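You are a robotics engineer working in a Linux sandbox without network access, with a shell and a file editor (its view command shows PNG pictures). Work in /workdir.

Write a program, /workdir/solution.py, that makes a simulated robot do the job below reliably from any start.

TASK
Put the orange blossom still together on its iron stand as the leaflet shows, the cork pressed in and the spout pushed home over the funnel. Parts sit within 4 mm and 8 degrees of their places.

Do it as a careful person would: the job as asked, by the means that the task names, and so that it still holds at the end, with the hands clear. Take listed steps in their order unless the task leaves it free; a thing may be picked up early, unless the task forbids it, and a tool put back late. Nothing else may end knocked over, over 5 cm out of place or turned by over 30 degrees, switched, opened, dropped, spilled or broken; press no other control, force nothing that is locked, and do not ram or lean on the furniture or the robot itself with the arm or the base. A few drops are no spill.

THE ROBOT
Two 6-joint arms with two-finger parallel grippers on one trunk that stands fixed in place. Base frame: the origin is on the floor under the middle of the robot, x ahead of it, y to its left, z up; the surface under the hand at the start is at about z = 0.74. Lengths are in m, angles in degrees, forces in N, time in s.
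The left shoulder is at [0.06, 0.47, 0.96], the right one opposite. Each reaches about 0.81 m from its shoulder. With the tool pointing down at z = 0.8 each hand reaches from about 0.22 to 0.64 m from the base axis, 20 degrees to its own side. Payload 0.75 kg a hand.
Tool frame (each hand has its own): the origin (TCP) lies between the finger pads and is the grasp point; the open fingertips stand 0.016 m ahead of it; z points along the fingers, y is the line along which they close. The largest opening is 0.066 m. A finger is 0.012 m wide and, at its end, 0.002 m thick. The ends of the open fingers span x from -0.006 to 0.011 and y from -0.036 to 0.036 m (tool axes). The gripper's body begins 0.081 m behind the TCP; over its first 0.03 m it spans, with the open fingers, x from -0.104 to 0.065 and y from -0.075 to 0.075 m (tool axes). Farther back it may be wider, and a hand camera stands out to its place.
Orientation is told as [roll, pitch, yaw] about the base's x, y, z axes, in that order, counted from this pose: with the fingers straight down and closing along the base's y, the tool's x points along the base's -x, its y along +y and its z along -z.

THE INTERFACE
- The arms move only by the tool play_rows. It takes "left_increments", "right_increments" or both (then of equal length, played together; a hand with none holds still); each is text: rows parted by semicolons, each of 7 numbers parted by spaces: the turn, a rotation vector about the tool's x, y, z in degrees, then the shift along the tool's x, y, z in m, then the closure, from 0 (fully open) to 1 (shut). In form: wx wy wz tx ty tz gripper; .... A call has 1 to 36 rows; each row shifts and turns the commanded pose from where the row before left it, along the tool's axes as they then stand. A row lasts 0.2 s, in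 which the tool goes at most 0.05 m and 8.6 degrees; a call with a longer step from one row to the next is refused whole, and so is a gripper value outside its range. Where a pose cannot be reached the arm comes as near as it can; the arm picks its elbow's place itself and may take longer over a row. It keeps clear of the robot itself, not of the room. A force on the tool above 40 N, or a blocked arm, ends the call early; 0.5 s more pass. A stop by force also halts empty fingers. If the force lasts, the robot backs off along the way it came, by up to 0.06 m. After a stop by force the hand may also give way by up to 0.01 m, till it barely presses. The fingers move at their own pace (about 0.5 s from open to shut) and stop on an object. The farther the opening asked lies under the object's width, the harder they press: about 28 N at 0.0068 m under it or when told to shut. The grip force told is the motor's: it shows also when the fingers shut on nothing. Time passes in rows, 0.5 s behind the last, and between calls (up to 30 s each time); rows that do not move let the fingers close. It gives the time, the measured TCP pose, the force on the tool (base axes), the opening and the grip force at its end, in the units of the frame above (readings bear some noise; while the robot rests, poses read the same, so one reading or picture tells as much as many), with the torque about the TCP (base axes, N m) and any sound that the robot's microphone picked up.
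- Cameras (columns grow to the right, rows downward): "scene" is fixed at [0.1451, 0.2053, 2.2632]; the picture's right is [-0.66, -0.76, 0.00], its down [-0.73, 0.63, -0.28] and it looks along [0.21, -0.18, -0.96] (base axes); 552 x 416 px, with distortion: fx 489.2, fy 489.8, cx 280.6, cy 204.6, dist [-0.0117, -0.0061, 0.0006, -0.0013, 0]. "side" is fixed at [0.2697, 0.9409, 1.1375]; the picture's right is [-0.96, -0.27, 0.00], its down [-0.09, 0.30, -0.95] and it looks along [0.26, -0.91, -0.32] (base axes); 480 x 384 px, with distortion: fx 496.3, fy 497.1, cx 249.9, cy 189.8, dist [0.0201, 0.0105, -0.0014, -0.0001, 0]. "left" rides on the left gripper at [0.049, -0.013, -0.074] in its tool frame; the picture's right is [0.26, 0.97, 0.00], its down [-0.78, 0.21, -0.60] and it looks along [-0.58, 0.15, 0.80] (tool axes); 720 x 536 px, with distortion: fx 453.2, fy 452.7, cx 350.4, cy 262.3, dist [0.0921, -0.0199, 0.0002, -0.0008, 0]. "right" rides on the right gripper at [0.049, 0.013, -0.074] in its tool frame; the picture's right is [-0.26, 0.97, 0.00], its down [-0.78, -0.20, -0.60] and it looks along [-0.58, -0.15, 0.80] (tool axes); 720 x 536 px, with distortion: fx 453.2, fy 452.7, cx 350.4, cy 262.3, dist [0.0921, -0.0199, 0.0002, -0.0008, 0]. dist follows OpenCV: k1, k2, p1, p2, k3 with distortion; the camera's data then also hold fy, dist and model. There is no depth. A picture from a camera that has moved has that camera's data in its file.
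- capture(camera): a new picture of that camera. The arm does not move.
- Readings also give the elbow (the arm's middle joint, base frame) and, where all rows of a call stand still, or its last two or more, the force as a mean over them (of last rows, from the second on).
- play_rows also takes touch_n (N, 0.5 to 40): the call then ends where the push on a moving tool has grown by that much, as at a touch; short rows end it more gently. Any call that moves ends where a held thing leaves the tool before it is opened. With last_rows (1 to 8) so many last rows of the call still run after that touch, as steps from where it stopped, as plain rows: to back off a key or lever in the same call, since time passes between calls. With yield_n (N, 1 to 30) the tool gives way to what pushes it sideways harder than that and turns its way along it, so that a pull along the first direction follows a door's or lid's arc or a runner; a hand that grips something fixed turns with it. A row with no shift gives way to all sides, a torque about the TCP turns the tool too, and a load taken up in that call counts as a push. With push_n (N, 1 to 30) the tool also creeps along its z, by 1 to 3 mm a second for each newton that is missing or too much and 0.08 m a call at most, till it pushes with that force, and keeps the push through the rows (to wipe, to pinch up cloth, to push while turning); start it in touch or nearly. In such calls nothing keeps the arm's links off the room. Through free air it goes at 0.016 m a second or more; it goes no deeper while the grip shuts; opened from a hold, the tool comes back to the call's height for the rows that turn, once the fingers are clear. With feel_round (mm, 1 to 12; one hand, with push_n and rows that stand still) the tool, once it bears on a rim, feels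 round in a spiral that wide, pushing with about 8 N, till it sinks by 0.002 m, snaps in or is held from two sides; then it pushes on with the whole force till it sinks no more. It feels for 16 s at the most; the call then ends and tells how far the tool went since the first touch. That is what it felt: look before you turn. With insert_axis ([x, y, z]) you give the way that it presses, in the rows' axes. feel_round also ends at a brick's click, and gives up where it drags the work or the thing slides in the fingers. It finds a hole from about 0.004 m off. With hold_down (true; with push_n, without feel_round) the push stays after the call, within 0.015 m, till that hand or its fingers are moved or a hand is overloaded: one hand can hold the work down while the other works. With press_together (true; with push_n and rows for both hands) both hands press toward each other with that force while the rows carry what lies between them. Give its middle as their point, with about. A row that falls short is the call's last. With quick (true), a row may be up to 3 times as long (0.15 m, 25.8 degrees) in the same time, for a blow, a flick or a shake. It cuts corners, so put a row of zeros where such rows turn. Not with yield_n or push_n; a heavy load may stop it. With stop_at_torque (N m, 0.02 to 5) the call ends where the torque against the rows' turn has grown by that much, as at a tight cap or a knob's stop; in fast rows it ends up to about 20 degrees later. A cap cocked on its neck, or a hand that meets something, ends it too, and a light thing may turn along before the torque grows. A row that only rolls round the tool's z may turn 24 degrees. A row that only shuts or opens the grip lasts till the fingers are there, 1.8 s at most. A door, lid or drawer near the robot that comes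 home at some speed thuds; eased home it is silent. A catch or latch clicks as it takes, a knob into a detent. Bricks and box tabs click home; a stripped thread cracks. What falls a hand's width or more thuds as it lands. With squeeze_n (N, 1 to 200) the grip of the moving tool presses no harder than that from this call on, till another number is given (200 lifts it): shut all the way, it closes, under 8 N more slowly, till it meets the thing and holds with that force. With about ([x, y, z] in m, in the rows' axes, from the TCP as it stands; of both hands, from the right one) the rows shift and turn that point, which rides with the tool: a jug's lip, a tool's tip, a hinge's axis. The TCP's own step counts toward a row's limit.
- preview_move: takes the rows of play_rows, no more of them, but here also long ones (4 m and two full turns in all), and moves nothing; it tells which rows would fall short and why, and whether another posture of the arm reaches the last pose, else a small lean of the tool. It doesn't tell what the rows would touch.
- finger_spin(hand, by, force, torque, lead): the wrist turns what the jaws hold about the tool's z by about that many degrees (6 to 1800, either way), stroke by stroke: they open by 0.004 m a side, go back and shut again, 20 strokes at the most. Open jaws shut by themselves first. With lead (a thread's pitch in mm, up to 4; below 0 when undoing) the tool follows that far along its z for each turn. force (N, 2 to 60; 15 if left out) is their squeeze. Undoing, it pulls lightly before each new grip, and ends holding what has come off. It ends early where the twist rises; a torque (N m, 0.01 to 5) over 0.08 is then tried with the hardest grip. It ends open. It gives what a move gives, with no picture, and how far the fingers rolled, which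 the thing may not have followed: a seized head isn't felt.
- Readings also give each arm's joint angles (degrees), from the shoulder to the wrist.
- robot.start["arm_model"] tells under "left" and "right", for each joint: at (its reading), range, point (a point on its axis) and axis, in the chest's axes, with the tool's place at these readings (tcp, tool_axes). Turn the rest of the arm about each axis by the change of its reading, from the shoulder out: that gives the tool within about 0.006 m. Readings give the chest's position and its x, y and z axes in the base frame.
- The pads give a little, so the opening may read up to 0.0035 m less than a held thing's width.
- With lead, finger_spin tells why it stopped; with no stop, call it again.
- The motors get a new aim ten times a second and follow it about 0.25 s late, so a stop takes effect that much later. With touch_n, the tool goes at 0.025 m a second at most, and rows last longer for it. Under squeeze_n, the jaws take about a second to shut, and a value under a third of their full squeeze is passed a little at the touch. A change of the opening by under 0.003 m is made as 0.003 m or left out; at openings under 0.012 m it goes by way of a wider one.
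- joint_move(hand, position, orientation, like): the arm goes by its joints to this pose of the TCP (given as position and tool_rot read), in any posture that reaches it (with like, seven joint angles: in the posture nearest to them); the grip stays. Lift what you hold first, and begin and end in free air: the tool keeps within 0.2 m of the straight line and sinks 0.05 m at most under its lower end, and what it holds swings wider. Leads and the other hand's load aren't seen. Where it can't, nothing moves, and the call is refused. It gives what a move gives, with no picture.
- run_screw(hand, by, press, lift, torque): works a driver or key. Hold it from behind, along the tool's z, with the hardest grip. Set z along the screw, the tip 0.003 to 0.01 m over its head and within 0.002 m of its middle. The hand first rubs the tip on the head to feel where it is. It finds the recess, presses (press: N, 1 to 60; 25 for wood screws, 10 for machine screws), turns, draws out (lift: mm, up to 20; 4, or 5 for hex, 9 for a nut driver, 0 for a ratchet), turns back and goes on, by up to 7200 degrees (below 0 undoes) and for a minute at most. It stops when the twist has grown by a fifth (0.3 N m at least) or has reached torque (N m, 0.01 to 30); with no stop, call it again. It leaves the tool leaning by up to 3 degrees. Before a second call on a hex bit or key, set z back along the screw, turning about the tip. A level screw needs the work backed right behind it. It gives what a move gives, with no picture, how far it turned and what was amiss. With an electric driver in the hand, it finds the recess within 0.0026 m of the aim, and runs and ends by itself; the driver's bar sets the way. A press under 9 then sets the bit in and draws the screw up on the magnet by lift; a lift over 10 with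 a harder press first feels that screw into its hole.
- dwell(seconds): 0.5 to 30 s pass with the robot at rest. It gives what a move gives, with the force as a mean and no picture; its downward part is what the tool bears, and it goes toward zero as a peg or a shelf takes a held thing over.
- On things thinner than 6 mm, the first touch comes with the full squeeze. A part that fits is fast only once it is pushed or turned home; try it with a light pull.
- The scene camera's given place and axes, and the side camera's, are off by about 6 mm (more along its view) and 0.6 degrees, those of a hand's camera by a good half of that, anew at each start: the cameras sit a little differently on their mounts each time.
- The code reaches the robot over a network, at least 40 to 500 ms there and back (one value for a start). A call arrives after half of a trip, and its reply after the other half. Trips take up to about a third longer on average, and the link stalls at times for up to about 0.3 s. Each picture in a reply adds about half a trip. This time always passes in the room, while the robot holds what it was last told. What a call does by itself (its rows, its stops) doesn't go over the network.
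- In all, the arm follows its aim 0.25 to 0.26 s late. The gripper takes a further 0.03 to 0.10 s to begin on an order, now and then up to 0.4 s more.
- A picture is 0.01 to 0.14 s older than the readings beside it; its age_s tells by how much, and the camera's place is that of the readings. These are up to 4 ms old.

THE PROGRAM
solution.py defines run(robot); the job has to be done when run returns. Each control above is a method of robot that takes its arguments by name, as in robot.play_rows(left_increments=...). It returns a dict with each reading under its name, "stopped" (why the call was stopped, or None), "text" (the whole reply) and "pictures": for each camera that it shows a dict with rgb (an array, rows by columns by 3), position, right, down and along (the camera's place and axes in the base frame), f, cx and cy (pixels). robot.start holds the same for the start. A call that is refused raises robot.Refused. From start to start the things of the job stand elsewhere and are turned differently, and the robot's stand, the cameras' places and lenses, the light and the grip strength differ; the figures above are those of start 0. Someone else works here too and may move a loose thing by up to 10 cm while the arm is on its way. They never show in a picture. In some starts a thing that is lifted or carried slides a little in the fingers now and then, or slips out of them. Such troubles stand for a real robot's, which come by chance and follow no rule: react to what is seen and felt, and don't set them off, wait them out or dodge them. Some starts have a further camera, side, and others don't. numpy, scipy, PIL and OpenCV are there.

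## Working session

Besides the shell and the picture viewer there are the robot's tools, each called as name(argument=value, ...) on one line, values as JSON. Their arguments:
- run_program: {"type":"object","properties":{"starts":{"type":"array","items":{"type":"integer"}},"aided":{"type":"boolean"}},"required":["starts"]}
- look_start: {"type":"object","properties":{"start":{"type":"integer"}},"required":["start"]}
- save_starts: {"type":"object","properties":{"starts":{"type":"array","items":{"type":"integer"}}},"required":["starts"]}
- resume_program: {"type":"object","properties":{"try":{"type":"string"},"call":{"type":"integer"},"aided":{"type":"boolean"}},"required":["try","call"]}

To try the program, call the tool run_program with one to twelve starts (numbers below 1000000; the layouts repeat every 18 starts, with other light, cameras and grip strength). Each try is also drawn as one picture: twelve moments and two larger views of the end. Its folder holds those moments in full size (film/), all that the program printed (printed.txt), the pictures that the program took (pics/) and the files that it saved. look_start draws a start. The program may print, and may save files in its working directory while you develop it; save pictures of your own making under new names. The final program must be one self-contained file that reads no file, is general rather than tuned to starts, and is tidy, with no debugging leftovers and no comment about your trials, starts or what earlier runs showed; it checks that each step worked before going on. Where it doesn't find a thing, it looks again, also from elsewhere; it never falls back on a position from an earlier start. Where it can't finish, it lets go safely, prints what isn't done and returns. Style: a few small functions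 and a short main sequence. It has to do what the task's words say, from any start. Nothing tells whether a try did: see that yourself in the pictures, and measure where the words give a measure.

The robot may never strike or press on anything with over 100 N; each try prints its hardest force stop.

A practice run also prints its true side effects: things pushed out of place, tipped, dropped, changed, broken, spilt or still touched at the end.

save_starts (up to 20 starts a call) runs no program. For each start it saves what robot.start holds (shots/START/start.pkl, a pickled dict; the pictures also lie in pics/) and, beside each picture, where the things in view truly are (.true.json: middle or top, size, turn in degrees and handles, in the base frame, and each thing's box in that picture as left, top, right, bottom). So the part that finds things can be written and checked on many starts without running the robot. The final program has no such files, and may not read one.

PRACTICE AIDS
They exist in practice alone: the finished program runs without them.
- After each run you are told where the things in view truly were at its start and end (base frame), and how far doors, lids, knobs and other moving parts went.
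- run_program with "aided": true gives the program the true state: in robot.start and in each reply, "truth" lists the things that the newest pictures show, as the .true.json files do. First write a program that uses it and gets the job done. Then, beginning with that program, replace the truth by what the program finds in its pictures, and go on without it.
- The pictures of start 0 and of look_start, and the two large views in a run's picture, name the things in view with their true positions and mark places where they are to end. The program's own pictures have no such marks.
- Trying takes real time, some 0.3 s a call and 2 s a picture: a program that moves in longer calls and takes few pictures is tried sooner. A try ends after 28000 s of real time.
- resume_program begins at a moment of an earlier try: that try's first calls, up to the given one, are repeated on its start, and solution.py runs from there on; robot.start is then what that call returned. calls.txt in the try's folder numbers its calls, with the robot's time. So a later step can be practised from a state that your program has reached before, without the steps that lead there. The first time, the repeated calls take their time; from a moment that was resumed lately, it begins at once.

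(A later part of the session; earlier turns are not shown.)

```bash
cd /workdir; cat src/d_things.py src/e_view.py src/f_arm.py
```

```text
# ---------------------------------------------------------------- poses that are known only so well

def spread(shift, degrees):
    """Standard deviations of a pose: mm along and degrees about three axes."""
    return np.r_[np.broadcast_to(shift, 3) / 1000, np.radians(np.broadcast_to(degrees, 3))]


class Doubt:
    """The joint covariance of all things' poses, six states for each: a Kalman filter's memory."""

    def __init__(self):
        self.P, self.things = np.zeros((0, 0)), []

    def add(self, thing):
        self.things.append(thing)
        self.P = np.pad(self.P, (0, 6))
        return slice(len(self.P) - 6, len(self.P))

    def correct(self, step):
        for thing in self.things:
            if step[thing.slot].any():
                thing.correct(step[thing.slot])

    def save(self):
        return self.P.copy(), [(thing.parent, thing.local) for thing in self.things]

    def restore(self, saved):
        self.P = saved[0].copy()
        for thing, (parent, local) in zip(self.things, saved[1]):
            thing.parent, thing.local = parent, local


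class Thing:
    """A pose that rides on its parent's, or lies in the room, perhaps with a shape."""

    round = False   # whether it looks the same however it is turned about its z axis

    def __init__(self, doubt, parent=None, local=UPRIGHT, unsure=0, shape=None):
        self.doubt, self.shape, self.slot = doubt, shape, doubt.add(self)
        self.put(parent, local, unsure)

    def put(self, parent, local, unsure):
        self.parent, self.local = parent, local
        self.loosen(unsure, kept=0)

    def loosen(self, unsure, kept=1):
        P = self.doubt.P
        P[self.slot] *= kept
        P[:, self.slot] *= kept
        P[self.slot, self.slot] += np.diag(np.broadcast_to(unsure, 6) ** 2)

    def correct(self, step):
        self.local = nudged(self.local, step)

    @property
    def at(self):
        return self.parent.at @ self.local if self.parent else self.local

    def own_slopes(self):
        return np.kron(np.eye(2), self.parent.at[:3, :3]) if self.parent else np.eye(6)

    def slopes(self):
        """How each state of the filter nudges this pose."""
        J = np.zeros((6, len(self.doubt.P)))
        if self.parent:
            J = self.parent.slopes()
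            J[:3] += np.cross(J[3:].T, self.at[:3, 3] - self.parent.at[:3, 3]).T
        J[:, self.slot] = self.own_slopes()
        return J

    def cast(self, eye, rays):
        at = self.at
        return self.shape.cast(apply(inv(at), eye), rays @ at[:3, :3])


class Joints(Thing):
    """An arm's joints; what is unsure is how far their true angles lie off the readings."""

    def __init__(self, doubt, side):
        self.side, self.read, self.known = side, np.zeros(6), (None, None)
        super().__init__(doubt, Thing(doubt, unsure=spread(3.5, 0.1)), np.zeros(6), np.radians([1, 1, 1, 2.2, 2.2, 2.2]))

    def correct(self, step):
        self.local = self.local + np.degrees(step)

    @property
    def angles(self):
        return self.read + self.local

    def geometry(self):
        angles = self.angles
        if not np.array_equal(angles, self.known[0]):
            self.known = angles, (links(self.side, angles)[6], joint_slopes(self.side, angles))
        return self.known[1]

    @property
    def at(self):
        return self.parent.at @ self.geometry()[0]

    def own_slopes(self):
        return self.geometry()[1]


class Part(Thing):
    """A thing on the table. It is lost while its place is not known."""

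    def __init__(self, doubt, name):
        self.name, self.kind, self.lost = name, KINDS[name], True
        self.round = name not in (*OBLONG, "cooler")
        super().__init__(doubt, shape=self.kind.shape, local=pose((0, 0, -1)))

    def skin(self):
        return apply(self.at, self.shape.skin)

    def middle(self):
        return apply(self.at, self.shape.middle)


class Balls:
    """Rows of x, y, z and radius that can hide things from a camera."""

    def __init__(self, balls):
        self.balls = balls

    def cast(self, eye, rays):
        offset = self.balls[:, :3] - eye
        along = rays @ offset.T
        hit = (along > 0) & ((offset * offset).sum(1) - along * along < self.balls[:, 3] ** 2)
        return np.where(hit, along - self.balls[:, 3], np.inf).min(1), np.full(len(rays), UNKNOWN)


# ---------------------------------------------------------------- fitting shapes to pictures

def tones(rgb):
    """Redness, warmth and darkness of colours."""
    r, g, b = np.moveaxis(rgb, -1, 0)
    y = (r + g) / 2
    return np.stack([(r - g) / (r + g + 20), (y - b) / (y + b + 20), -np.log((r + g + b) / 3 + 12) / 2], -1)


def sample(image, pixels):
    pixels = np.float32(pixels)
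    return cv2.remap(image, pixels[..., 0], pixels[..., 1], cv2.INTER_LINEAR, borderMode=cv2.BORDER_REPLICATE)


class View:
    """A picture without distortion, and the lens that took it."""

    def __init__(self, picture, lens):
        self.lens, self.blurred = lens, {}
        K = np.array([[picture["f"], 0, picture["cx"]], [0, picture.get("fy", picture["f"]), picture["cy"]], [0, 0, 1]])
        distortion, self.size = np.array(picture.get("dist", np.zeros(5)), float), picture["rgb"].shape[1::-1]
        self.K = cv2.getOptimalNewCameraMatrix(K, distortion, self.size, 0)[0]
        maps = cv2.initUndistortRectifyMap(K, distortion, None, self.K, self.size, cv2.CV_32FC1)
        rgb = cv2.remap(np.float32(picture["rgb"]), *maps, cv2.INTER_CUBIC, borderMode=cv2.BORDER_REPLICATE)
        self.rgb = np.maximum(cv2.GaussianBlur(rgb, (0, 0), 0.6), 0)

    @property
    def eye(self):
        return self.lens.at[:3, 3]

    def tones(self, blur):
        if blur not in self.blurred:
            self.blurred[blur] = cv2.GaussianBlur(tones(self.rgb), (0, 0), blur)
        return self.blurred[blur]

    def project(self, points):
        p = apply(inv(self.lens.at), points) @ self.K.T
        return p[..., :2] / np.maximum(p[..., 2:], 1e-3)

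    def rays(self, pixels):
        return unit(np.c_[pixels, np.ones(len(pixels))] @ np.linalg.inv(self.K).T) @ self.lens.at[:3, :3].T

    def inside(self, pixels, margin=8):
        return ((pixels > margin) & (pixels + 1 + margin < self.size)).all(-1)

    def cast(self, things, pixels):
        """Distance and material of the nearest of the things at each pixel."""
        eye, rays = self.eye, self.rays(pixels)
        far, stuff = np.array([thing.cast(eye, rays) for thing in things]).swapaxes(0, 1)
        return far.min(0), np.where(np.isfinite(far.min(0)), stuff[far.argmin(0), np.arange(len(pixels))], BACKGROUND).astype(int)


class Edges:
    """Points on the edges of a thing that a view should show, with the step of tones due at each."""

    def __init__(self, view, thing, others=(), apart=4):
        self.view, self.thing = view, thing
        eye = apply(inv(thing.at), view.eye)
        self.local = thing.shape.edges(eye, max(1, round(1000 * apart * norm(thing.shape.middle - eye) / view.K[0, 0])))
        whole = len(self.local)
        self.local = self.local[view.inside(view.project(self.points()))]
        proud = self.points() + 0.0003 * self.turned(6)
        everything = [thing, *(other for other in others if other is not thing)]
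        self.local = self.local[view.cast(everything, view.project(proud))[0] > np.linalg.norm(proud - view.eye, axis=1) - 0.0005]
        pixels, normals = self.pixels()
        before, after = view.cast(everything, np.vstack([pixels - normals, pixels + normals]))[1].reshape(2, -1)
        usable = (np.maximum(before, after) != BACKGROUND) & (np.maximum(before, after) != UNKNOWN)
        self.local, self.due = self.local[usable], (LOOKS[after] - LOOKS[before])[usable]
        self.weights = np.minimum(np.linalg.norm(self.due, axis=1) + 0.15, 0.6)
        self.length, self.share = apart * len(self.local), len(self.local) / max(whole, 1)

    def turned(self, column):
        return self.local[:, column:column + 3] @ self.thing.at[:3, :3].T

    def points(self):
        return apply(self.thing.at, self.local[:, :3])

    def pixels(self):
        """Where the points fall in the picture, and the edges' normals there."""
        points = self.points()
        pixels = self.view.project(points)
        along = unit(self.view.project(points + 1e-4 * self.turned(3)) - pixels)
        return pixels, np.c_[along[:, 1], -along[:, 0]]

    def merit(self, step):
        """How well steps of tones (points x trials x 3) match those that are due, from 0 to 1."""
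        size = np.linalg.norm(self.due, axis=1)[:, None]
        matched = np.clip(np.einsum("nkc,nc->nk", step, unit(self.due)) / (0.6 * size + 1e-6), 0, 1)
        contrast, known = (step * step).sum(2), np.minimum(size / 0.18, 1)
        return known * matched + (1 - known) * 0.8 * contrast / (contrast + 0.05 ** 2)

    def search(self, reach):
        """For each point, the steps of colour within reach pixels across its edge: where, and how fitting."""
        pixels, normals = self.pixels()
        steps = np.arange(-reach - 2, reach + 3)
        lines = pixels[:, None] + steps[:, None] * normals[:, None]
        along = np.c_[-normals[:, 1], normals[:, 0]][:, None]
        rgb = sum(sample(self.view.rgb, lines + d * along) for d in (-1.5, 0, 1.5)) / 3
        slope = np.linalg.norm(rgb[:, 2:] - rgb[:, :-2], axis=2)
        a, b, c = slope[:, :-2], slope[:, 1:-1], slope[:, 2:]
        offset = steps[2:-2] + np.clip((a - c) / (2 * (a - 2 * b + c) - 1e-6), -.5, .5)
        tone = tones(rgb)
        merit = self.merit(tone[:, 4:] - tone[:, :-4]) * (b >= a) * (b > c) * b / (b + 3)
        return pixels[:, None] + offset[..., None] * normals[:, None], merit

    def pulls(self, places, merit, width):
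        """Each point's distance (pixels) to the steps found near it, and the trust in that."""
        pixels, normals = self.pixels()
        gaps = np.einsum("nkc,nc->nk", places - pixels[:, None], normals)
        weights = merit ** 2 * np.exp(-0.5 * (gaps / width) ** 2)
        total = weights.sum(1)
        return (weights * gaps).sum(1) / (total + 1e-9), total / (total + 0.1)

    def shifts(self, reach, count):
        """The best few shifts (pixels) that lay the points on fitting steps of colour, and their scores."""
        pixels, normals = self.pixels()
        blur = max(1, round(reach / 16))
        line = np.arange(-reach, reach + 1e-6, 1.5 * blur)
        trials = np.c_[*grid(line, line)]
        before, after = (sample(self.view.tones(blur), pixels[:, None] + trials + d * blur * normals[:, None]) for d in (-1.5, 1.5))
        score = np.float32(self.weights @ self.merit(after - before) / self.weights.sum())
        peaks = np.flatnonzero(score >= cv2.dilate(score.reshape(len(line), -1), np.ones((5, 5), np.uint8)).ravel())
        return [(score[i], trials[i]) for i in peaks[np.argsort(-score[peaks])[:count]]]

    def slopes(self):
        """How each state of the filter moves each point across its edge, in pixels."""
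        lens, points = self.view.lens, self.points()
        x, y, z = apply(inv(lens.at), points).T
        n = self.pixels()[1] * np.diag(self.view.K)[:2]
        push = (np.c_[n, -(n[:, 0] * x + n[:, 1] * y) / z] / z[:, None]) @ lens.at[:3, :3].T
        twist = np.cross(self.turned(0), push)
        if self.thing.round:
            twist -= np.outer(twist @ self.thing.at[:3, 2], self.thing.at[:3, 2])
        return (np.c_[push, twist] @ self.thing.slopes()
                - np.c_[push, np.cross(points - lens.at[:3, 3], push)] @ lens.slopes())

    def vagueness(self):
        """By how many pixels the points may lie off."""
        J = self.slopes()
        return float(np.sqrt(np.percentile(((J @ self.thing.doubt.P) * J).sum(1), 90)))

    def agreement(self):
        """The share of the edges that the picture bears out."""
        return float(self.weights @ self.pulls(*self.search(3), 1.2)[1] / self.weights.sum()) if self.length else 0.0


def refine(view, thing, others, widest, shift=None):
    """Corrects all poses till the thing's edges lie on those in the picture; gives their agreement."""
    doubt = thing.doubt
    moved, P = np.zeros(len(doubt.P)), doubt.P

    def pull(edges, gaps, weights):
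        J = edges.slopes()
        A = (J.T * weights) @ J
        after = np.linalg.solve(np.eye(len(moved)) + doubt.P @ A, doubt.P)
        step = after @ (J.T @ (weights * gaps) + A @ moved) - moved
        doubt.correct(step)
        moved[:] += step
        return (after + after.T) / 2

    for width in [w for w in (11, 7, 4.5, 3, 1.8, 1.1) if w <= max(widest, 1.8)]:
        edges = Edges(view, thing, others, max(4, 1.5 * width))
        if shift is not None:
            pull(edges, edges.pixels()[1] @ shift, np.full(len(edges.local), 0.02))
            edges, shift = Edges(view, thing, others, max(4, 1.5 * width)), None
        if len(edges.local) < 4:
            return 0.0
        steps = edges.search(int(2 * width + 1))
        for _ in range(3):
            gaps, trust = edges.pulls(*steps, width)
            P = pull(edges, gaps, trust / (width + 0.7) ** 2)
    surprise = moved @ np.linalg.solve(doubt.P + 1e-12 * np.eye(len(moved)), moved)
    doubt.P = P
    return edges.agreement() - 0.004 * max(0, surprise - 25)


def track(view, thing, others):
    """Fits a thing that should be about where it is thought to be; gives the agreement of the best fit."""
    edges, doubt = Edges(view, thing, others, 7), thing.doubt
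    if not edges.length:
        return 0.0
    vague = edges.vagueness()
    trials = [(min(2.5 * vague, 11), None)]
    if vague > 4:
        trials += [(7, shift) for _, shift in edges.shifts(min(2.5 * vague, 70), 2)]
    before, fits = doubt.save(), []
    for widest, shift in trials:
        doubt.restore(before)
        fits.append((refine(view, thing, others, widest, shift), doubt.save()))
    score, after = max(fits, key=lambda fit: fit[0])
    doubt.restore(after if score > FAIR else before)
    return score


# ---------------------------------------------------------------- the arms

WIDEST = 0.066
PLAY = np.array([0.14, 1.1, 0.5, 0.13, 0.22, 0.18])   # degrees that friction holds each joint off its command
WOBBLE = spread(1.5, 0.4)                             # what the joints' offsets leave unexplained
SLIP = spread((2.5, 0.7, 2.5), (3, 4, 3))             # how far a part may shift between the pads


def read_pose(reply, name):
    R = Rotation.from_euler("xyz", reply[name + "_tool_rot"], degrees=True).as_matrix()
    return pose(reply[name + "_position"], R @ np.diag([-1.0, 1, -1]))


class Arm:
    """An arm with its hand and camera. It is steered in true joint angles, with friction and sag made up for."""

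    def __init__(self, doubt, name, side, reply):
        self.name, self.side, self.joints = name, side, Joints(doubt, side)
        self.tool = Thing(doubt, self.joints, unsure=WOBBLE)
        self.lens = Thing(doubt, self.tool, camera_mount(side), spread(3, 0.3))
        self.fingers = [Thing(doubt, self.tool, shape=Shape(finger(way))) for way in (1, -1)]
        self.pad = Thing(doubt, self.tool, PAD)
        self.aim, self.sag, self.bare_sag, self.slack = read_pose(reply, name), np.zeros(6), np.zeros(6), np.zeros(6)
        self.opening, self.held = WIDEST, None
        self.joints.read = joints_for(side, self.aim)
        self.read(reply)

    def read(self, reply):
        before = self.joints.at
        self.joints.read, self.gap = joints_for(self.side, read_pose(reply, self.name)), reply[self.name + "_finger_gap"]
        self.force = np.array(reply[self.name + "_contact_force"])
        step = change(before, self.joints.at)
        kept = np.exp(-norm(step[:3]) / 0.4 - norm(step[3:]) / 2)
        self.tool.local = nudged(UPRIGHT, kept * change(UPRIGHT, self.tool.local))
        self.tool.loosen(WOBBLE * np.sqrt(1 - kept ** 2), kept)
        for jaw, way in zip(self.fingers, (1, -1)):
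            jaw.put(self.tool, pose((0, way * self.gap / 2, 0)), spread((0, 0.2, 0), 0))

    def hold(self, part, grip):
        self.pad.put(self.tool, PAD, SLIP)
        part.put(self.pad, inv(grip @ PAD), 0)
        self.held, self.bare_sag = part, self.sag

    def holds(self):
        """Whether the fingers stand as far apart as the held part is wide."""
        return self.held is not None and max(0.0015, self.held.kind.width / 1000 - 0.007) < self.gap < WIDEST - 0.003

    @property
    def grip(self):
        """The tool's pose in the frame of the part that it holds."""
        return inv(self.pad.local @ self.held.local)

    def solve(self, tools):
        """The joint angles that put the tool at these poses."""
        return joints_for(self.side, inv(self.joints.parent.at) @ tools @ inv(self.tool.local))

    def leeway(self, angles):
        """By how many degrees the joints keep within their limits."""
        return np.minimum(angles - LOWEST, HIGHEST - angles).min(-1)

    def balls(self, angles, gap, load=None):
        """The balls that fill hand and forearm, then points of a load: their places, radii and the room wanted."""
        poses = self.joints.parent.at @ links(self.side, angles)
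        hand = hand_balls(self.side, gap)
        if load is not None:
            hand = np.vstack([hand, np.c_[load, np.zeros(len(load)), np.full(len(load), 0.012)]])
        places = np.concatenate([apply(poses[..., 6, :, :] @ self.tool.local, hand[:, :3]),
                                 apply(poses[..., 2, :, :], FOREARM_BALLS[:, :3])], -2)
        return places, *np.vstack([hand, FOREARM_BALLS])[:, 3:].T

    def bulk(self):
        """The arm as it stands, without its fingers: rows of x, y, z and radius."""
        places, radii, _ = self.balls(self.joints.angles, self.gap)
        return np.c_[places, radii][FINGER_BALLS:]

    def knuckles(self):
        """The fingers' roots, which hide part of the hand's own view."""
        y = self.gap / 2 + np.arange(0.018, 0.05, 0.007)
        return np.array([(*apply(self.tool.at, (0.017, y, -0.049)), 0.012) for y in (*y, *-y)])

    def lag(self):
        return joints_for(self.side, self.aim) - self.joints.read

    def learn(self, moved):
        """Takes the sag from how far the joints trail their command after a move."""
        lag = self.lag()
        self.sag = self.sag + np.minimum(abs(moved), 1) * (lag - self.sag - PLAY * self.slack)
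        self.sag = np.clip(np.clip(self.sag, lag - PLAY, lag + PLAY), -9, 9)

    def commands(self, path):
        """The poses to command for a path of joint angles."""
        commands, self.slack = [], np.clip((self.lag() - self.sag) / PLAY, -1, 1)
        for before, angles in zip([self.joints.angles, *path], path):
            self.slack = np.clip(self.slack + (angles - before) / 0.15, -1, 1)
            commands.append(angles - self.joints.local + self.sag + PLAY * self.slack)
        return links(self.side, np.array(commands))[:, 6]

    def rows(self, commands):
        rows = []
        for command in commands:
            step = change(UPRIGHT, inv(self.aim) @ command)
            self.aim = command
            rows.append(" ".join(f"{v:.6f}" for v in (*np.degrees(step[3:]), *step[:3], 1 - self.opening / WIDEST)))
        return rows

    def distance(self, tool):
        step = change(self.tool.at, tool)
        return max(norm(step[:3]), 0.15 * norm(step[3:]))

    def line(self, tool, count):
        """Joint angles along the straight way to a pose."""
        path = self.solve(between(self.tool.at, tool, np.arange(1, count + 1) / count))
        if self.leeway(path).min() < min(-3, self.leeway(self.joints.angles) - 1):
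            raise Trouble(f"a pose is out of the {self.name} arm's reach")
        return path


def in_short_steps(starts, paths):
    """Paths of poses of equal length, with more poses put in wherever a step of one is too long for a row."""
    longer = [[] for _ in paths]
    for poses in zip(*paths):
        steps = [change(a, b) for a, b in zip(starts, poses)]
        count = int(max(max(norm(s[:3]) / 0.045, np.degrees(norm(s[3:])) / 8) for s in steps)) + 1
        for path, a, b in zip(longer, starts, poses):
            path.extend(between(a, b, np.arange(1, count + 1) / count))
        starts = poses
    return longer
```

```bash
cd /workdir; cat src/g_bench.py src/h_find.py src/i_plan.py
```

```text
# ---------------------------------------------------------------- the robot at its table

FAIR = 0.4                                          # the least agreement of edges that counts as a sighting
FAR = 0.70                                          # the leaflet and the wall stand beyond this x
LEVERS = np.radians([0.6, 0.6, 0.45, 0.3, 0.3, 0.3])   # about how far a degree of each joint carries the hand


class Room:
    """What an arm has to keep clear of: the table, the parts on it and perhaps the other arm."""

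    def __init__(self, bench, skip=(), arm=None):
        skins = [part.skin() for part in bench.parts.values() if part not in skip]
        self.tree = cKDTree(np.vstack(skins))
        self.floor = TABLE + (0 if bench.surveyed else 0.12)
        self.arm = np.c_[*arm.balls(arm.joints.angles, arm.gap)[:2]][np.r_[:FINGER_BALLS:4, FINGER_BALLS:FINGER_BALLS + 19]] if arm else None

    def around(self, places, radii):
        """The free distance round each ball."""
        free = np.minimum(self.tree.query(places, distance_upper_bound=0.1)[0], places[..., 2] - self.floor)
        if self.arm is not None:
            gaps = cdist(places.reshape(-1, 3), self.arm[:, :3]) - self.arm[:, 3]
            free = np.minimum(free, gaps.min(1).reshape(free.shape))
        return free - radii


class Bench:
    """The robot, and all that it knows of its arms and the things before it."""

    def __init__(self, robot):
        self.robot, self.doubt, self.surveyed, self.top, self.snapped = robot, Doubt(), False, None, False
        self.arms = [Arm(self.doubt, name, side, robot.start) for name, side in (("left", 1), ("right", -1))]
        self.parts = {name: Part(self.doubt, name) for name in KINDS}

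    def other(self, arm):
        return self.arms[arm is self.arms[0]]

    def play(self, paths, **options):
        """Runs the arms along paths of joint angles, one row for each."""
        commands = in_short_steps([arm.aim for arm in paths], [arm.commands(path) for arm, path in paths.items()])
        for first in range(0, len(commands[0]), 36):
            rows = {arm.name + "_increments": "; ".join(arm.rows(c[first:first + 36])) for arm, c in zip(paths, commands)}
            reply = self.robot.play_rows(**rows, **options)
            self.snapped |= "snap" in str(reply.get("heard"))
            for arm in self.arms:
                arm.read(reply)
            cut_short = reply["stopped"] or next((key for key in reply if "out of reach" in key), None)
            if cut_short:
                for arm in paths:
                    arm.aim = read_pose(reply, arm.name)
                raise Trouble(f"the arm stopped ({cut_short})")

    def follow(self, paths):
        """Runs the arms along paths and learns how far their joints sag under what they bear."""
        before = {arm: arm.joints.read for arm in paths}
        self.play(paths)
        for arm in paths:
            arm.learn(arm.joints.read - before[arm])

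    def move(self, tools, pace=0.004, within=0.001, tries=1):
        """Takes arms straight to their poses, by pace metres a row; further tries make up for what is missing."""
        for _ in range(tries):
            count = int(max(arm.distance(tool) for arm, tool in tools.items()) / pace) + 1
            self.follow({arm: arm.line(tool, count) for arm, tool in tools.items()})
            if all(arm.distance(tool) < within for arm, tool in tools.items()):
                return

    def relax(self, *arms):
        """Stops the arms from pressing on anything."""
        for arm in arms:
            arm.sag = arm.bare_sag
        self.play({arm: [arm.joints.angles] * 3 for arm in arms})

    def grip(self, arm, opening, **options):
        arm.opening = min(opening, WIDEST)
        self.play({arm: [arm.joints.angles] * 4}, **options)

    def travel(self, arm, tool):
        """Goes to a pose by the shortest way that keeps well clear of everything."""
        start, end = arm.joints.angles, arm.solve(tool)
        room = Room(self, [arm.held], self.other(arm))
        load = None if arm.held is None else apply(inv(arm.grip), thinned(arm.held.shape.skin, 0.02))
        gap = max(arm.gap, arm.opening)
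        places, radii, _ = arm.balls(np.array([start, end]), gap, load)
        least, far = min(0.012, room.around(places, radii).min() - 0.003), max(FAR, (places[..., 0] + radii).max())
        best = (np.inf, None)
        for corners in sorted(detours(arm, start, end), key=length):
            if length(corners) >= best[0]:
                break
            places = arm.balls(strung(corners, 0.015), gap, load)[0]
            free = room.around(places, radii).min(1)
            beyond = np.maximum((places[..., 0] + radii).max(1) - far, 0)
            cost = length(corners) + 4 * np.maximum(0.04 - free, 0).sum() + 4 * beyond.sum()
            if free.min() > least and cost < best[0]:
                best = (cost, corners)
        if best[1] is None:
            raise Trouble(f"the {arm.name} arm has no free way")
        self.follow({arm: strung(best[1], 0.035 if arm.held is None else 0.025, pause=2)})

    def park(self, arm):
        home = pose((0.32, 0.47 * arm.side, 1.1)) @ pointing(0, 10)
        if norm(change(arm.tool.at, home)[:3]) > 0.04:
            self.travel(arm, home)

    def viewpoint(self, arm, point, reach, steepness, shun=()):
        """A tool pose from which the camera sees a point from about that far and steeply, and not from shunned bearings."""
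        bearing, slope, far, spin = grid(range(-135, 136, 15), range(10, 81, 10), reach * np.array([.8, 1, 1.25, 1.6, 2]), range(-90, 91, 30))
        sight = arm.lens.local @ frame((0, -0.2, 1))
        sight = frame(sight[:3, 2], p=sight[:3, 3])
        eyes = pose(point) @ pointing(bearing, 90 - slope, spin) @ mm(0, 0, -1000 * far)
        angles = arm.solve(eyes @ inv(sight))
        cost = abs(slope - steepness) / 25 + 2.5 * abs(np.log(far / reach)) + abs(spin) / 120
        cost += abs((angles - arm.joints.angles) * LEVERS).max(1) / 2 + np.maximum(15 - arm.leeway(angles), 0) / 15
        cost += sum(np.maximum(60 - abs(wrap(bearing - b)), 0) / 25 for b in shun)
        chosen = [i for i in np.argsort(cost) if arm.leeway(angles[i]) > 2][:400]
        room = Room(self, [], self.other(arm))
        places, radii, _ = arm.balls(angles[chosen], WIDEST)
        free = (room.around(places, radii).min(1) > 0.035) & ((places[..., 0] + radii).max(1) < FAR)
        lines = point + unit(eyes[chosen, :3, 3] - point)[:, None] * np.linspace(0.11, 0.8 * reach, 8)[:, None]
        cost = cost[chosen] + np.maximum(0.04 - room.around(lines, 0).min(1), 0) / 0.015
        if not free.any():
            raise Trouble(f"the {arm.name} camera has no free view")
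        best = np.array(chosen)[free][cost[free].argmin()]
        return eyes[best] @ inv(sight), bearing[best]

    def watch(self, arm, point, reach=0.24, steepness=30, shun=()):
        """Takes the camera to look at a point; gives the bearing along which it looks."""
        tool, bearing = self.viewpoint(arm, point, reach, steepness, shun)
        arm.opening = WIDEST
        self.travel(arm, tool)
        return bearing

    def scenery(self, arm):
        """All that may show in the arm's camera."""
        parts = [part for part in self.parts.values() if not part.lost]
        return [*parts, *self.arms[0].fingers, *self.arms[1].fingers, Balls(np.vstack([self.other(arm).bulk(), arm.knuckles()]))]

    def look(self, arm):
        """Takes a picture, fits the known things in it, the plainest first, and looks for lost ones; gives those that it saw."""
        view = View(self.robot.capture(camera=arm.name)["pictures"][arm.name], arm.lens)
        scenery = self.scenery(arm)
        for thing in (*self.parts.values(), self.arms[0].pad, self.arms[1].pad):
            thing.loosen(spread(0.1, (0.05, 0.05, 0)))
        shown = {thing: Edges(view, thing, scenery, 7) for thing in scenery[:-1] if thing not in arm.fingers}
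        scores = {thing: track(view, thing, scenery) for thing in sorted(shown, key=lambda t: -shown[t].weights.sum())
                  if shown[thing].length > (70 if shown[thing].share > 0.12 else 250)}
        for thing, score in scores.items():
            if thing.parent is None and score < FAIR and shown[thing].share > 0.5:
                thing.lost = True
        lost = [part for part in self.parts.values() if part.lost]
        if lost:
            Search(view, self.scenery(arm)).find(lost)
        self.hook(arm, view, scores, shown, lost)
        return [part for part in self.parts.values() if not part.lost and (part in lost or scores.get(part, 0) > FAIR)]

    def hook(self, *a): pass

    def calibrate(self, arm):
        """Finds how the camera sits on the hand, from the open fingers in its picture."""
        view = View(self.robot.capture(camera=arm.name)["pictures"][arm.name], arm.lens)
        jaws = Thing(self.doubt, arm.tool, shape=Shape(*(Prism(*(apply(jaw.local, end) for end in jaw.shape.prisms[0][:2]), HAND)
                                                         for jaw in arm.fingers)))
        return track(view, jaws, [])


def detours(arm, start, end):
    """Ways between two postures, as lists of corners: straight, or raised and drawn in on the way."""
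    tools = links(arm.side, np.array([start, end]))[:, 6]
    inward = unit((shoulder(arm.side) - tools[:, :3, 3]) * (1, 1, 0))
    yield [start, end]
    for lift, pull in zip(*grid((0.04, 0.08, 0.13, 0.19, 0.26), (0, 0.07, 0.15))):
        first, second = np.clip(joints_for(arm.side, shifted(tools, lift * UP + pull * inward)), LOWEST, HIGHEST)
        yield from ([start, first, end], [start, second, end], [start, first, second, end])


def length(corners):
    return abs(np.diff(corners, axis=0) * LEVERS).max(1).sum()


def strung(corners, pace, pause=0):
    """Postures along the corners, pace metres apart, pausing at each."""
    legs = [np.linspace(a, b, 2 + int(length([a, b]) / pace))[1:] for a, b in zip(corners, corners[1:])]
    return np.vstack([np.vstack([leg, *[leg[-1]] * pause]) for leg in legs])


# ---------------------------------------------------------------- finding things on the table

CELL = 0.004
CELLS = np.stack(np.meshgrid(np.arange(0.2, 0.9, CELL), np.arange(-0.76, 0.76, CELL), TABLE, indexing="ij"), -1)[:, :, 0]
SURE = 0.58   # the least agreement of edges on which a thing counts as found


class Search:
    """Looks in one view for parts whose place isn't known: first by their colour, then by their edges."""

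    def __init__(self, view, scenery):
        self.view, self.scenery = view, scenery
        width, height = np.array(view.size) // 4
        rows, columns = grid(range(height), range(width))
        hidden = np.isfinite(view.cast(scenery, 4.0 * np.c_[columns, rows] + 1.5)[0]).reshape(height, width)
        self.bare = 1 - cv2.resize(cv2.dilate(np.float32(hidden), None), view.size)
        tone, bare = self.from_above(0)
        bluish = tone[(bare > 0.5) & (tone[..., 0] < 0) & (tone[..., 1] < -0.01)]
        self.table = np.median(bluish, 0) if len(bluish) else np.zeros(3)

    def from_above(self, height):
        """The tones on a level plane, and where it shows."""
        pixels = self.view.project(CELLS + height * UP)
        return sample(self.view.tones(1), pixels), sample(self.bare, pixels) * self.view.inside(pixels, 0)

    def likeness(self, tone, stuff):
        weights = np.array([1.3, 1, 0.4])
        off = np.linalg.norm((tone - self.table - FILLS[stuff]) * weights, axis=-1)
        width = 0.3 * np.linalg.norm(FILLS[stuff] * weights, axis=-1) + 0.04 + 0.04 * (stuff == BACKGROUND)
        return np.exp(-0.5 * (off / width) ** 2)

    def clues(self, shape, rest):
        """Where a patch of the shape's colour and size lies on the table: the best few places for its middle."""
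        middle = apply(rest, shape.middle)
        radii = np.linalg.norm((apply(rest, shape.skin) - middle)[:, :2], axis=1) / CELL
        outer = np.percentile(radii, 90)
        line = np.arange(-int(1.2 * outer + 5), int(1.2 * outer + 5) + 1)
        r = np.hypot(*np.meshgrid(line, line))
        inside, border = (r > radii.min() - 0.5) & (r < outer), (r > 1.2 * outer + 1) & (r < line[-1])
        tone, bare = self.from_above(middle[2])
        stuff = (shape.prisms or shape.lathes)[0].stuff
        filled = cv2.filter2D(self.likeness(tone, stuff) * bare, -1, inside / inside.sum())
        clear = cv2.filter2D(self.likeness(tone, BACKGROUND) * bare + 0.6 * (1 - bare), -1, border / border.sum())
        score = np.float32(filled * clear)
        peaks = np.flatnonzero((score > 0.08) & (score >= cv2.dilate(score, np.ones((len(line) // 2,) * 2, np.uint8))))
        return CELLS.reshape(-1, 3)[peaks[np.argsort(-score.ravel()[peaks])[:3]]] + middle[2] * UP

    def lay(self, part, lying, pixel):
        """Puts the part on the table, lying so, with its middle at that pixel."""
        middle, eye, ray = apply(lying, part.shape.middle), self.view.eye, self.view.rays(pixel[None])[0]
        unsure = spread((30, 30, 0.3), (0.2, 0.2, 20)) if part.shape.radius > 0.058 else spread((30, 30, 1.5), (2, 2, 20))
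        part.put(None, shifted(lying, eye + ray * (TABLE + middle[2] - eye[2]) / ray[2] - middle), unsure)

    def guesses(self, part, rest, place):
        """The best few ways to lay the part near a place: (score, lying, pixel)."""
        steps = 1 if part.name not in OBLONG and abs(rest[2, 2]) > 0.99 else 24
        pixel, found = self.view.project(place), []
        reach = (0.3 * part.shape.radius + 0.006) * self.view.K[0, 0] / norm(place - self.view.eye)
        for lying in turn(2, np.arange(steps) * 360 / steps) @ rest:
            self.lay(part, lying, pixel)
            edges = Edges(self.view, part, self.scenery, 4 + 60 * part.shape.radius)
            if edges.share > 0.25:
                found += [(score, lying, pixel + shift) for score, shift in edges.shifts(reach, 1 if steps > 1 else 2)]
        return sorted((guess for guess in found if guess[0] > 0.3), key=lambda guess: -guess[0])[:3]

    def swivel(self, part):
        """Turns a round part about its axis to where its fittings show."""
        def support(local):
            part.local = local
            edges = Edges(self.view, part, self.scenery, 3)
            return edges.weights @ (edges.pulls(*edges.search(4), 1.8)[1] - 0.5)
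        part.local = max(part.local @ turn(2, np.arange(0, 360, 5)), key=support)
        part.loosen(spread(0, (0, 0, 5)))
        return refine(self.view, part, self.scenery, 4.5)

    def covering(self, part):
        """How much of the part shows, how well that has its colour, and how well its surroundings have the table's."""
        corners = self.view.project(part.skin())
        low, high = corners.min(0), corners.max(0)
        step = max((high - low).max() / 40, 1)
        pixels = np.stack(np.meshgrid(*(np.arange(a - 6 * step, b + 6 * step, step) for a, b in zip(low, high))), -1)
        far, stuff = (x.reshape(pixels.shape[:2]) for x in self.view.cast([part], pixels.reshape(-1, 2)))
        hidden = self.view.cast(self.scenery, pixels.reshape(-1, 2))[0].reshape(far.shape)
        shown = self.view.inside(pixels) & (np.isinf(hidden) | (far < hidden))
        within = np.isfinite(far)
        around = cv2.dilate(np.uint8(within), None, iterations=5) > cv2.dilate(np.uint8(within), None)
        alike = self.likeness(sample(self.view.tones(1), pixels), stuff)
        return (shown[within].mean(), *((alike * (zone & shown)).sum() / ((zone & shown).sum() + 1) for zone in (within, around)))

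    def fit(self, part, lying, pixel):
        """Fits the part from this start; gives how sure it is that the part lies there."""
        self.lay(part, lying, pixel)
        score = refine(self.view, part, self.scenery, 7)
        if score < FAIR:
            return 0
        shown, coloured, bare = self.covering(part)
        enough = 0.55 if part.shape.radius > 0.058 else 0.85
        return score * min(1, shown / enough) ** 2 * min(1, coloured / 0.45) * min(1, bare / 0.6)

    def find(self, parts):
        """Places those of the parts that show, the surest and largest first."""
        doubt, tried = self.view.lens.doubt, []
        before = doubt.save()
        for part in parts:
            for rare, rest in enumerate(part.kind.rests):
                for _, lying, pixel in (guess for place in self.clues(part.shape, rest) for guess in self.guesses(part, rest, place)):
                    score = self.fit(part, lying, pixel) - 0.08 * rare
                    lying = turn(2, np.degrees(change(lying, part.at)[5])) @ lying
                    tried.append((score, part, lying, self.view.project(part.middle())))
                    doubt.restore(before)
        for score, part, lying, pixel in sorted(tried, key=lambda trial: -trial[0] - trial[1].shape.radius):
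            if part.lost and score > SURE:
                before = doubt.save()
                part.lost = self.fit(part, lying, pixel) < SURE or any(overlap(part, other) for other in self.scenery)
                if part.lost:
                    doubt.restore(before)
                    continue
                if part.name == "cooler":
                    self.swivel(part)
                self.scenery.append(part)


def free_top(picture, covered):
    """The least and greatest x and y of the table top before the leaflet, on which the covered points lie."""
    view = View(picture, Thing(Doubt(), local=pose(picture["position"], np.c_[picture["right"], picture["down"], picture["along"]])))
    tone, low, high = sample(view.tones(1), view.project(CELLS)), covered.min(0), covered.max(0)
    amid = ((CELLS > low) & (CELLS < high))[..., :2].all(-1)
    table = np.median(tone[amid & (tone[..., 1] < np.median(tone[amid][:, 1]))], 0)
    bare = np.linalg.norm((tone - table) * (1, 1, 0.1), axis=-1) < 0.05
    paper = np.uint8(~bare & (tone[..., 2] < table[2] + 0.03) & (CELLS[..., 0] > 0.6) & (abs(CELLS[..., 1]) < 0.4))
    _, labels, stats, _ = cv2.connectedComponentsWithStats(cv2.morphologyEx(paper, cv2.MORPH_CLOSE, np.ones((3, 3))))
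    far = CELLS[labels == 1 + stats[1:, 4].argmax()][:, 0].min() if stats[1:, 4].max(initial=0) > 300 else 0.68
    x, y = CELLS[:, 0, 0][bare.mean(1) > 0.25], CELLS[0, :, 1][bare.mean(0) > 0.25]
    edges = np.clip([(x.min() + 0.025, y.min() + 0.025), (far, y.max() - 0.025)], low[:2] - 0.15, high[:2] + 0.15)
    return np.minimum(edges[0], low[:2]), np.array([far - 0.02, max(edges[1, 1], high[1])])


def overlap(part, other):
    """Whether two parts take up much the same room."""
    if not isinstance(other, Part) or norm(part.middle() - other.middle()) > part.shape.radius + other.shape.radius:
        return False
    small, large = sorted((part, other), key=lambda p: p.shape.radius)
    sides = ConvexHull(large.skin()).equations
    return ((small.skin() @ sides[:, :3].T + sides[:, 3]).max(1) < 0.002).mean() > 0.45


# ---------------------------------------------------------------- choosing grips

# One carry of a part: with which arm and grip, and to which pose on which support (None for the table).
Leg = namedtuple("Leg", "ease arm grip support local")
STANDOFF = mm(0, 0, -50)
TAKING, LEAVING = 0.028, 0.011   # how much wider than a part the fingers come and go
EASY, DOABLE = 0.75, 0.2


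def ease_of(arm, tools, gap, room):
    """How comfortably the arm holds each of the poses: 1 with all room it wants, 0 or less if it can't."""
    angles = arm.solve(tools)
    ease = np.minimum(arm.leeway(angles) / 16 + 0.15, 1)
    able = ease > 0.1
    if able.any():
        places, radii, wanted = arm.balls(angles[able], gap)
        ease[able] = np.minimum(ease[able], (room.around(places, radii) / wanted).min(1))
    return ease


def hand_room(arm, part, gap, floor=0):
    """For each grip, the share of the room wanted that the hand has from the part itself and from a floor."""
    balls = hand_balls(arm.side, gap)
    places = apply(part.at @ part.kind.grips, balls[:, :3])
    free = np.minimum(cKDTree(part.skin()).query(places, distance_upper_bound=0.1)[0], places[..., 2] - floor)
    return ((free - balls[:, 3]) / balls[:, 4]).min(1)


def under(places, radii):
    """Points on the outlines of balls as seen from above, at the height of their lowest point."""
    return (places[..., None, :] + radii[:, None, None] * (turn(2, np.arange(0, 360, 15))[:, :3, 0] - UP)).reshape(-1, 3)


class Planner:
    """Finds how a part gets to its seat: in one carry, or by way of a place on the table."""

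    def __init__(self, bench, part):
        self.bench, self.part, self.grips = bench, part, part.kind.grips
        self.room, self.seat = Room(bench, [part]), bench.parts[part.kind.support].at @ part.kind.seat
        self.turns = 36 if part.round else 1
        self.gaps = [min(part.kind.width / 1000 + more, WIDEST) for more in (TAKING, LEAVING)]
        self.clear = {arm: hand_room(arm, part, self.gaps[1]) for arm in bench.arms}
        self.taking = {arm: self.ease(arm, part.at, self.gaps[0], self.clear[arm] > DOABLE) for arm in bench.arms}

    def ease(self, arm, at, gap, usable, entry=mm(0, 0, 20)):
        """For each usable grip, the ease of coming to the part at this pose and of bringing it from its entry."""
        ease = np.where(usable, np.minimum(self.clear[arm], 1), -1.0)
        way = unit(entry[:3, 3]) * (norm(entry[:3, 3]) + 0.02)
        for tools in (shifted(at, 0.0015 * UP) @ self.grips, at @ self.grips @ STANDOFF, shifted(at, way) @ self.grips):
            left = ease > 0.1
            ease[left] = np.minimum(ease[left], ease_of(arm, tools[left], gap, self.room))
        return ease

    def any_turn(self, ease):
        """Grips that differ only by a turn of a round part are as good as the best of them."""
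        return np.tile(ease.reshape(self.turns, -1).max(0), self.turns)

    def leg(self, arm, taking, leaving, support, local):
        """The best carry by one arm, from the ease of each grip at both ends."""
        start = self.any_turn(taking)
        lean = 1 + ((support.at if support else UPRIGHT) @ local @ self.grips)[:, 2, 2]
        last = np.argmax(np.minimum(start, leaving) + 0.1 * (start + leaving) - 0.25 * lean)
        styles = len(taking) // self.turns
        first = last % styles + styles * np.argmax(taking[last % styles::styles])
        return Leg(min(start[last], leaving[last]), arm, self.grips[first], support, local @ self.grips[last] @ inv(self.grips[first]))

    def to_table(self, at):
        legs = [self.leg(arm, taking, self.ease(arm, at, self.gaps[1], self.any_turn(taking) > DOABLE), None, at)
                for arm, taking in self.taking.items()]
        return max(legs, key=lambda leg: leg.ease)

    def places(self, keep_off=()):
        """Poses on free spots of the table: near, roomy ones on the side of the part's seat first."""
        part, (low, high) = self.part, self.bench.top
        rest = part.kind.rests[int(part.name == "spout" and part.at[2, 1] < 0)]
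        outline = apply(rest, part.shape.skin) * (1, 1, 0)
        outline = outline[ConvexHull(outline[:, :2]).vertices]
        footprint = thinned(np.vstack([outline * share for share in (1, 0.7, 0.35)]), 0.012)
        x, y, yaw = grid(np.arange(low[0], high[0], 0.015), np.arange(low[1], high[1], 0.015), [0] if part.round else range(0, 360, 30))
        turned = pose(np.c_[x, y, 0 * x + TABLE]) @ turn(2, yaw)
        points = apply(turned, footprint)[..., :2]
        top = TABLE + apply(rest, part.shape.skin)[:, 2].max()
        taken = cKDTree(thinned(np.vstack([self.room.tree.data, *(off[off[:, 2] < top] for off in keep_off)])[:, :2], 0.004))
        free = taken.query(points, distance_upper_bound=0.05)[0].min(1)
        usable = np.flatnonzero((free > 0.012) & ((points > low - 0.01) & (points < high)).all((1, 2)))
        away = np.linalg.norm(turned[:, :2, 3] - shoulder(-1 if part.name in ("cooler", "cork", "lid") else 1)[:2], axis=1)
        cost = np.hypot(x - part.at[0, 3], y - part.at[1, 3]) - 4 * np.minimum(free, 0.05) + 3 * np.maximum(away - 0.58, 0)
        usable = usable[np.argsort(cost[usable])]
        return turned[usable[distinct(x[usable] // 0.04, y[usable] // 0.04, yaw[usable])]] @ rest

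    def aside(self, keep_off):
        """The carry to a free spot of the table."""
        best = Leg(-1, *[None] * 4)
        for at in self.places(keep_off)[:500]:
            best = max(best, self.to_table(at), key=lambda leg: leg.ease)
            if best.ease >= min(EASY, 0.9 * max(ease.max() for ease in self.taking.values())):
                break
        return best

    def resting(self, arm):
        """Where the arm can put down the part that it holds."""
        def ease(at):
            return ease_of(arm, at @ np.array([arm.grip, arm.grip @ STANDOFF]), self.gaps[1], self.room).min()
        places = (at @ turn(2, yaw) for at in self.places() for yaw in range(0, 360, 30 if self.part.round else 360))
        best = (-np.inf, None)
        for at in itertools.islice(places, 1500):
            best = max(best, (ease(at), at), key=lambda place: place[0])
            if best[0] > EASY:
                break
        return best[1]

    def seating(self):
        """For each arm, the ease of each grip at the part's seat."""
        entry = pose(self.seat[:3, :3] @ self.part.kind.entry[:3, 3])
        return {arm: self.ease(arm, self.seat, self.gaps[1], self.clear[arm] > DOABLE, entry) for arm in self.bench.arms}

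    def hindrances(self):
        """The loose parts that leave the hand too little room at the seat, and the points that it needs."""
        def easiest():
            eases = {arm: np.minimum(ease, self.any_turn(hand_room(arm, self.part, self.gaps[1], TABLE))) for arm, ease in self.seating().items()}
            return max(eases.items(), key=lambda item: item[1].max())
        bench, now = self.bench, easiest()[1].max()
        loose = [bench.parts[name] for name in ORDER if bench.parts[name].parent is None and name != self.part.name]
        self.room = Room(bench, [self.part, *loose])
        arm, ease = easiest()
        places, radii, wanted = arm.balls(arm.solve(self.seat @ self.grips[ease.argmax()] @ np.array([UPRIGHT, STANDOFF])), self.gaps[1])
        near = [part for part in loose if ((cKDTree(part.skin()).query(places)[0] - radii) / wanted).min() < 0.7]
        return near if now < 0.6 * ease.max() else [], [under(places, radii + wanted)]

    def plan(self):
        """The first carry of the easiest way to the seat."""
        support, seat, seating = self.bench.parts[self.part.kind.support], self.part.kind.seat, self.seating()
        best = max((self.leg(arm, self.taking[arm], seating[arm], support, seat) for arm in seating), key=lambda leg: leg.ease)
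        limit = min(EASY, *(max(e.max() for e in ends.values()) for ends in (self.taking, seating))) - 0.3
        for at in self.places()[:1500 // (6 if self.part.round else 1)]:
            if best.ease >= np.clip(limit, DOABLE, 0.35):
                break
            first = self.to_table(at)
            if first.ease - 0.3 > best.ease:
                second = max(self.leg(arm, self.ease(arm, at, self.gaps[0], self.any_turn(ease) > DOABLE), ease, support, seat).ease
                             for arm, ease in seating.items())
                if min(first.ease, second) - 0.3 > best.ease and min(first.ease, second) > DOABLE:
                    best = first._replace(ease=min(first.ease, second) - 0.3)
        return best
```

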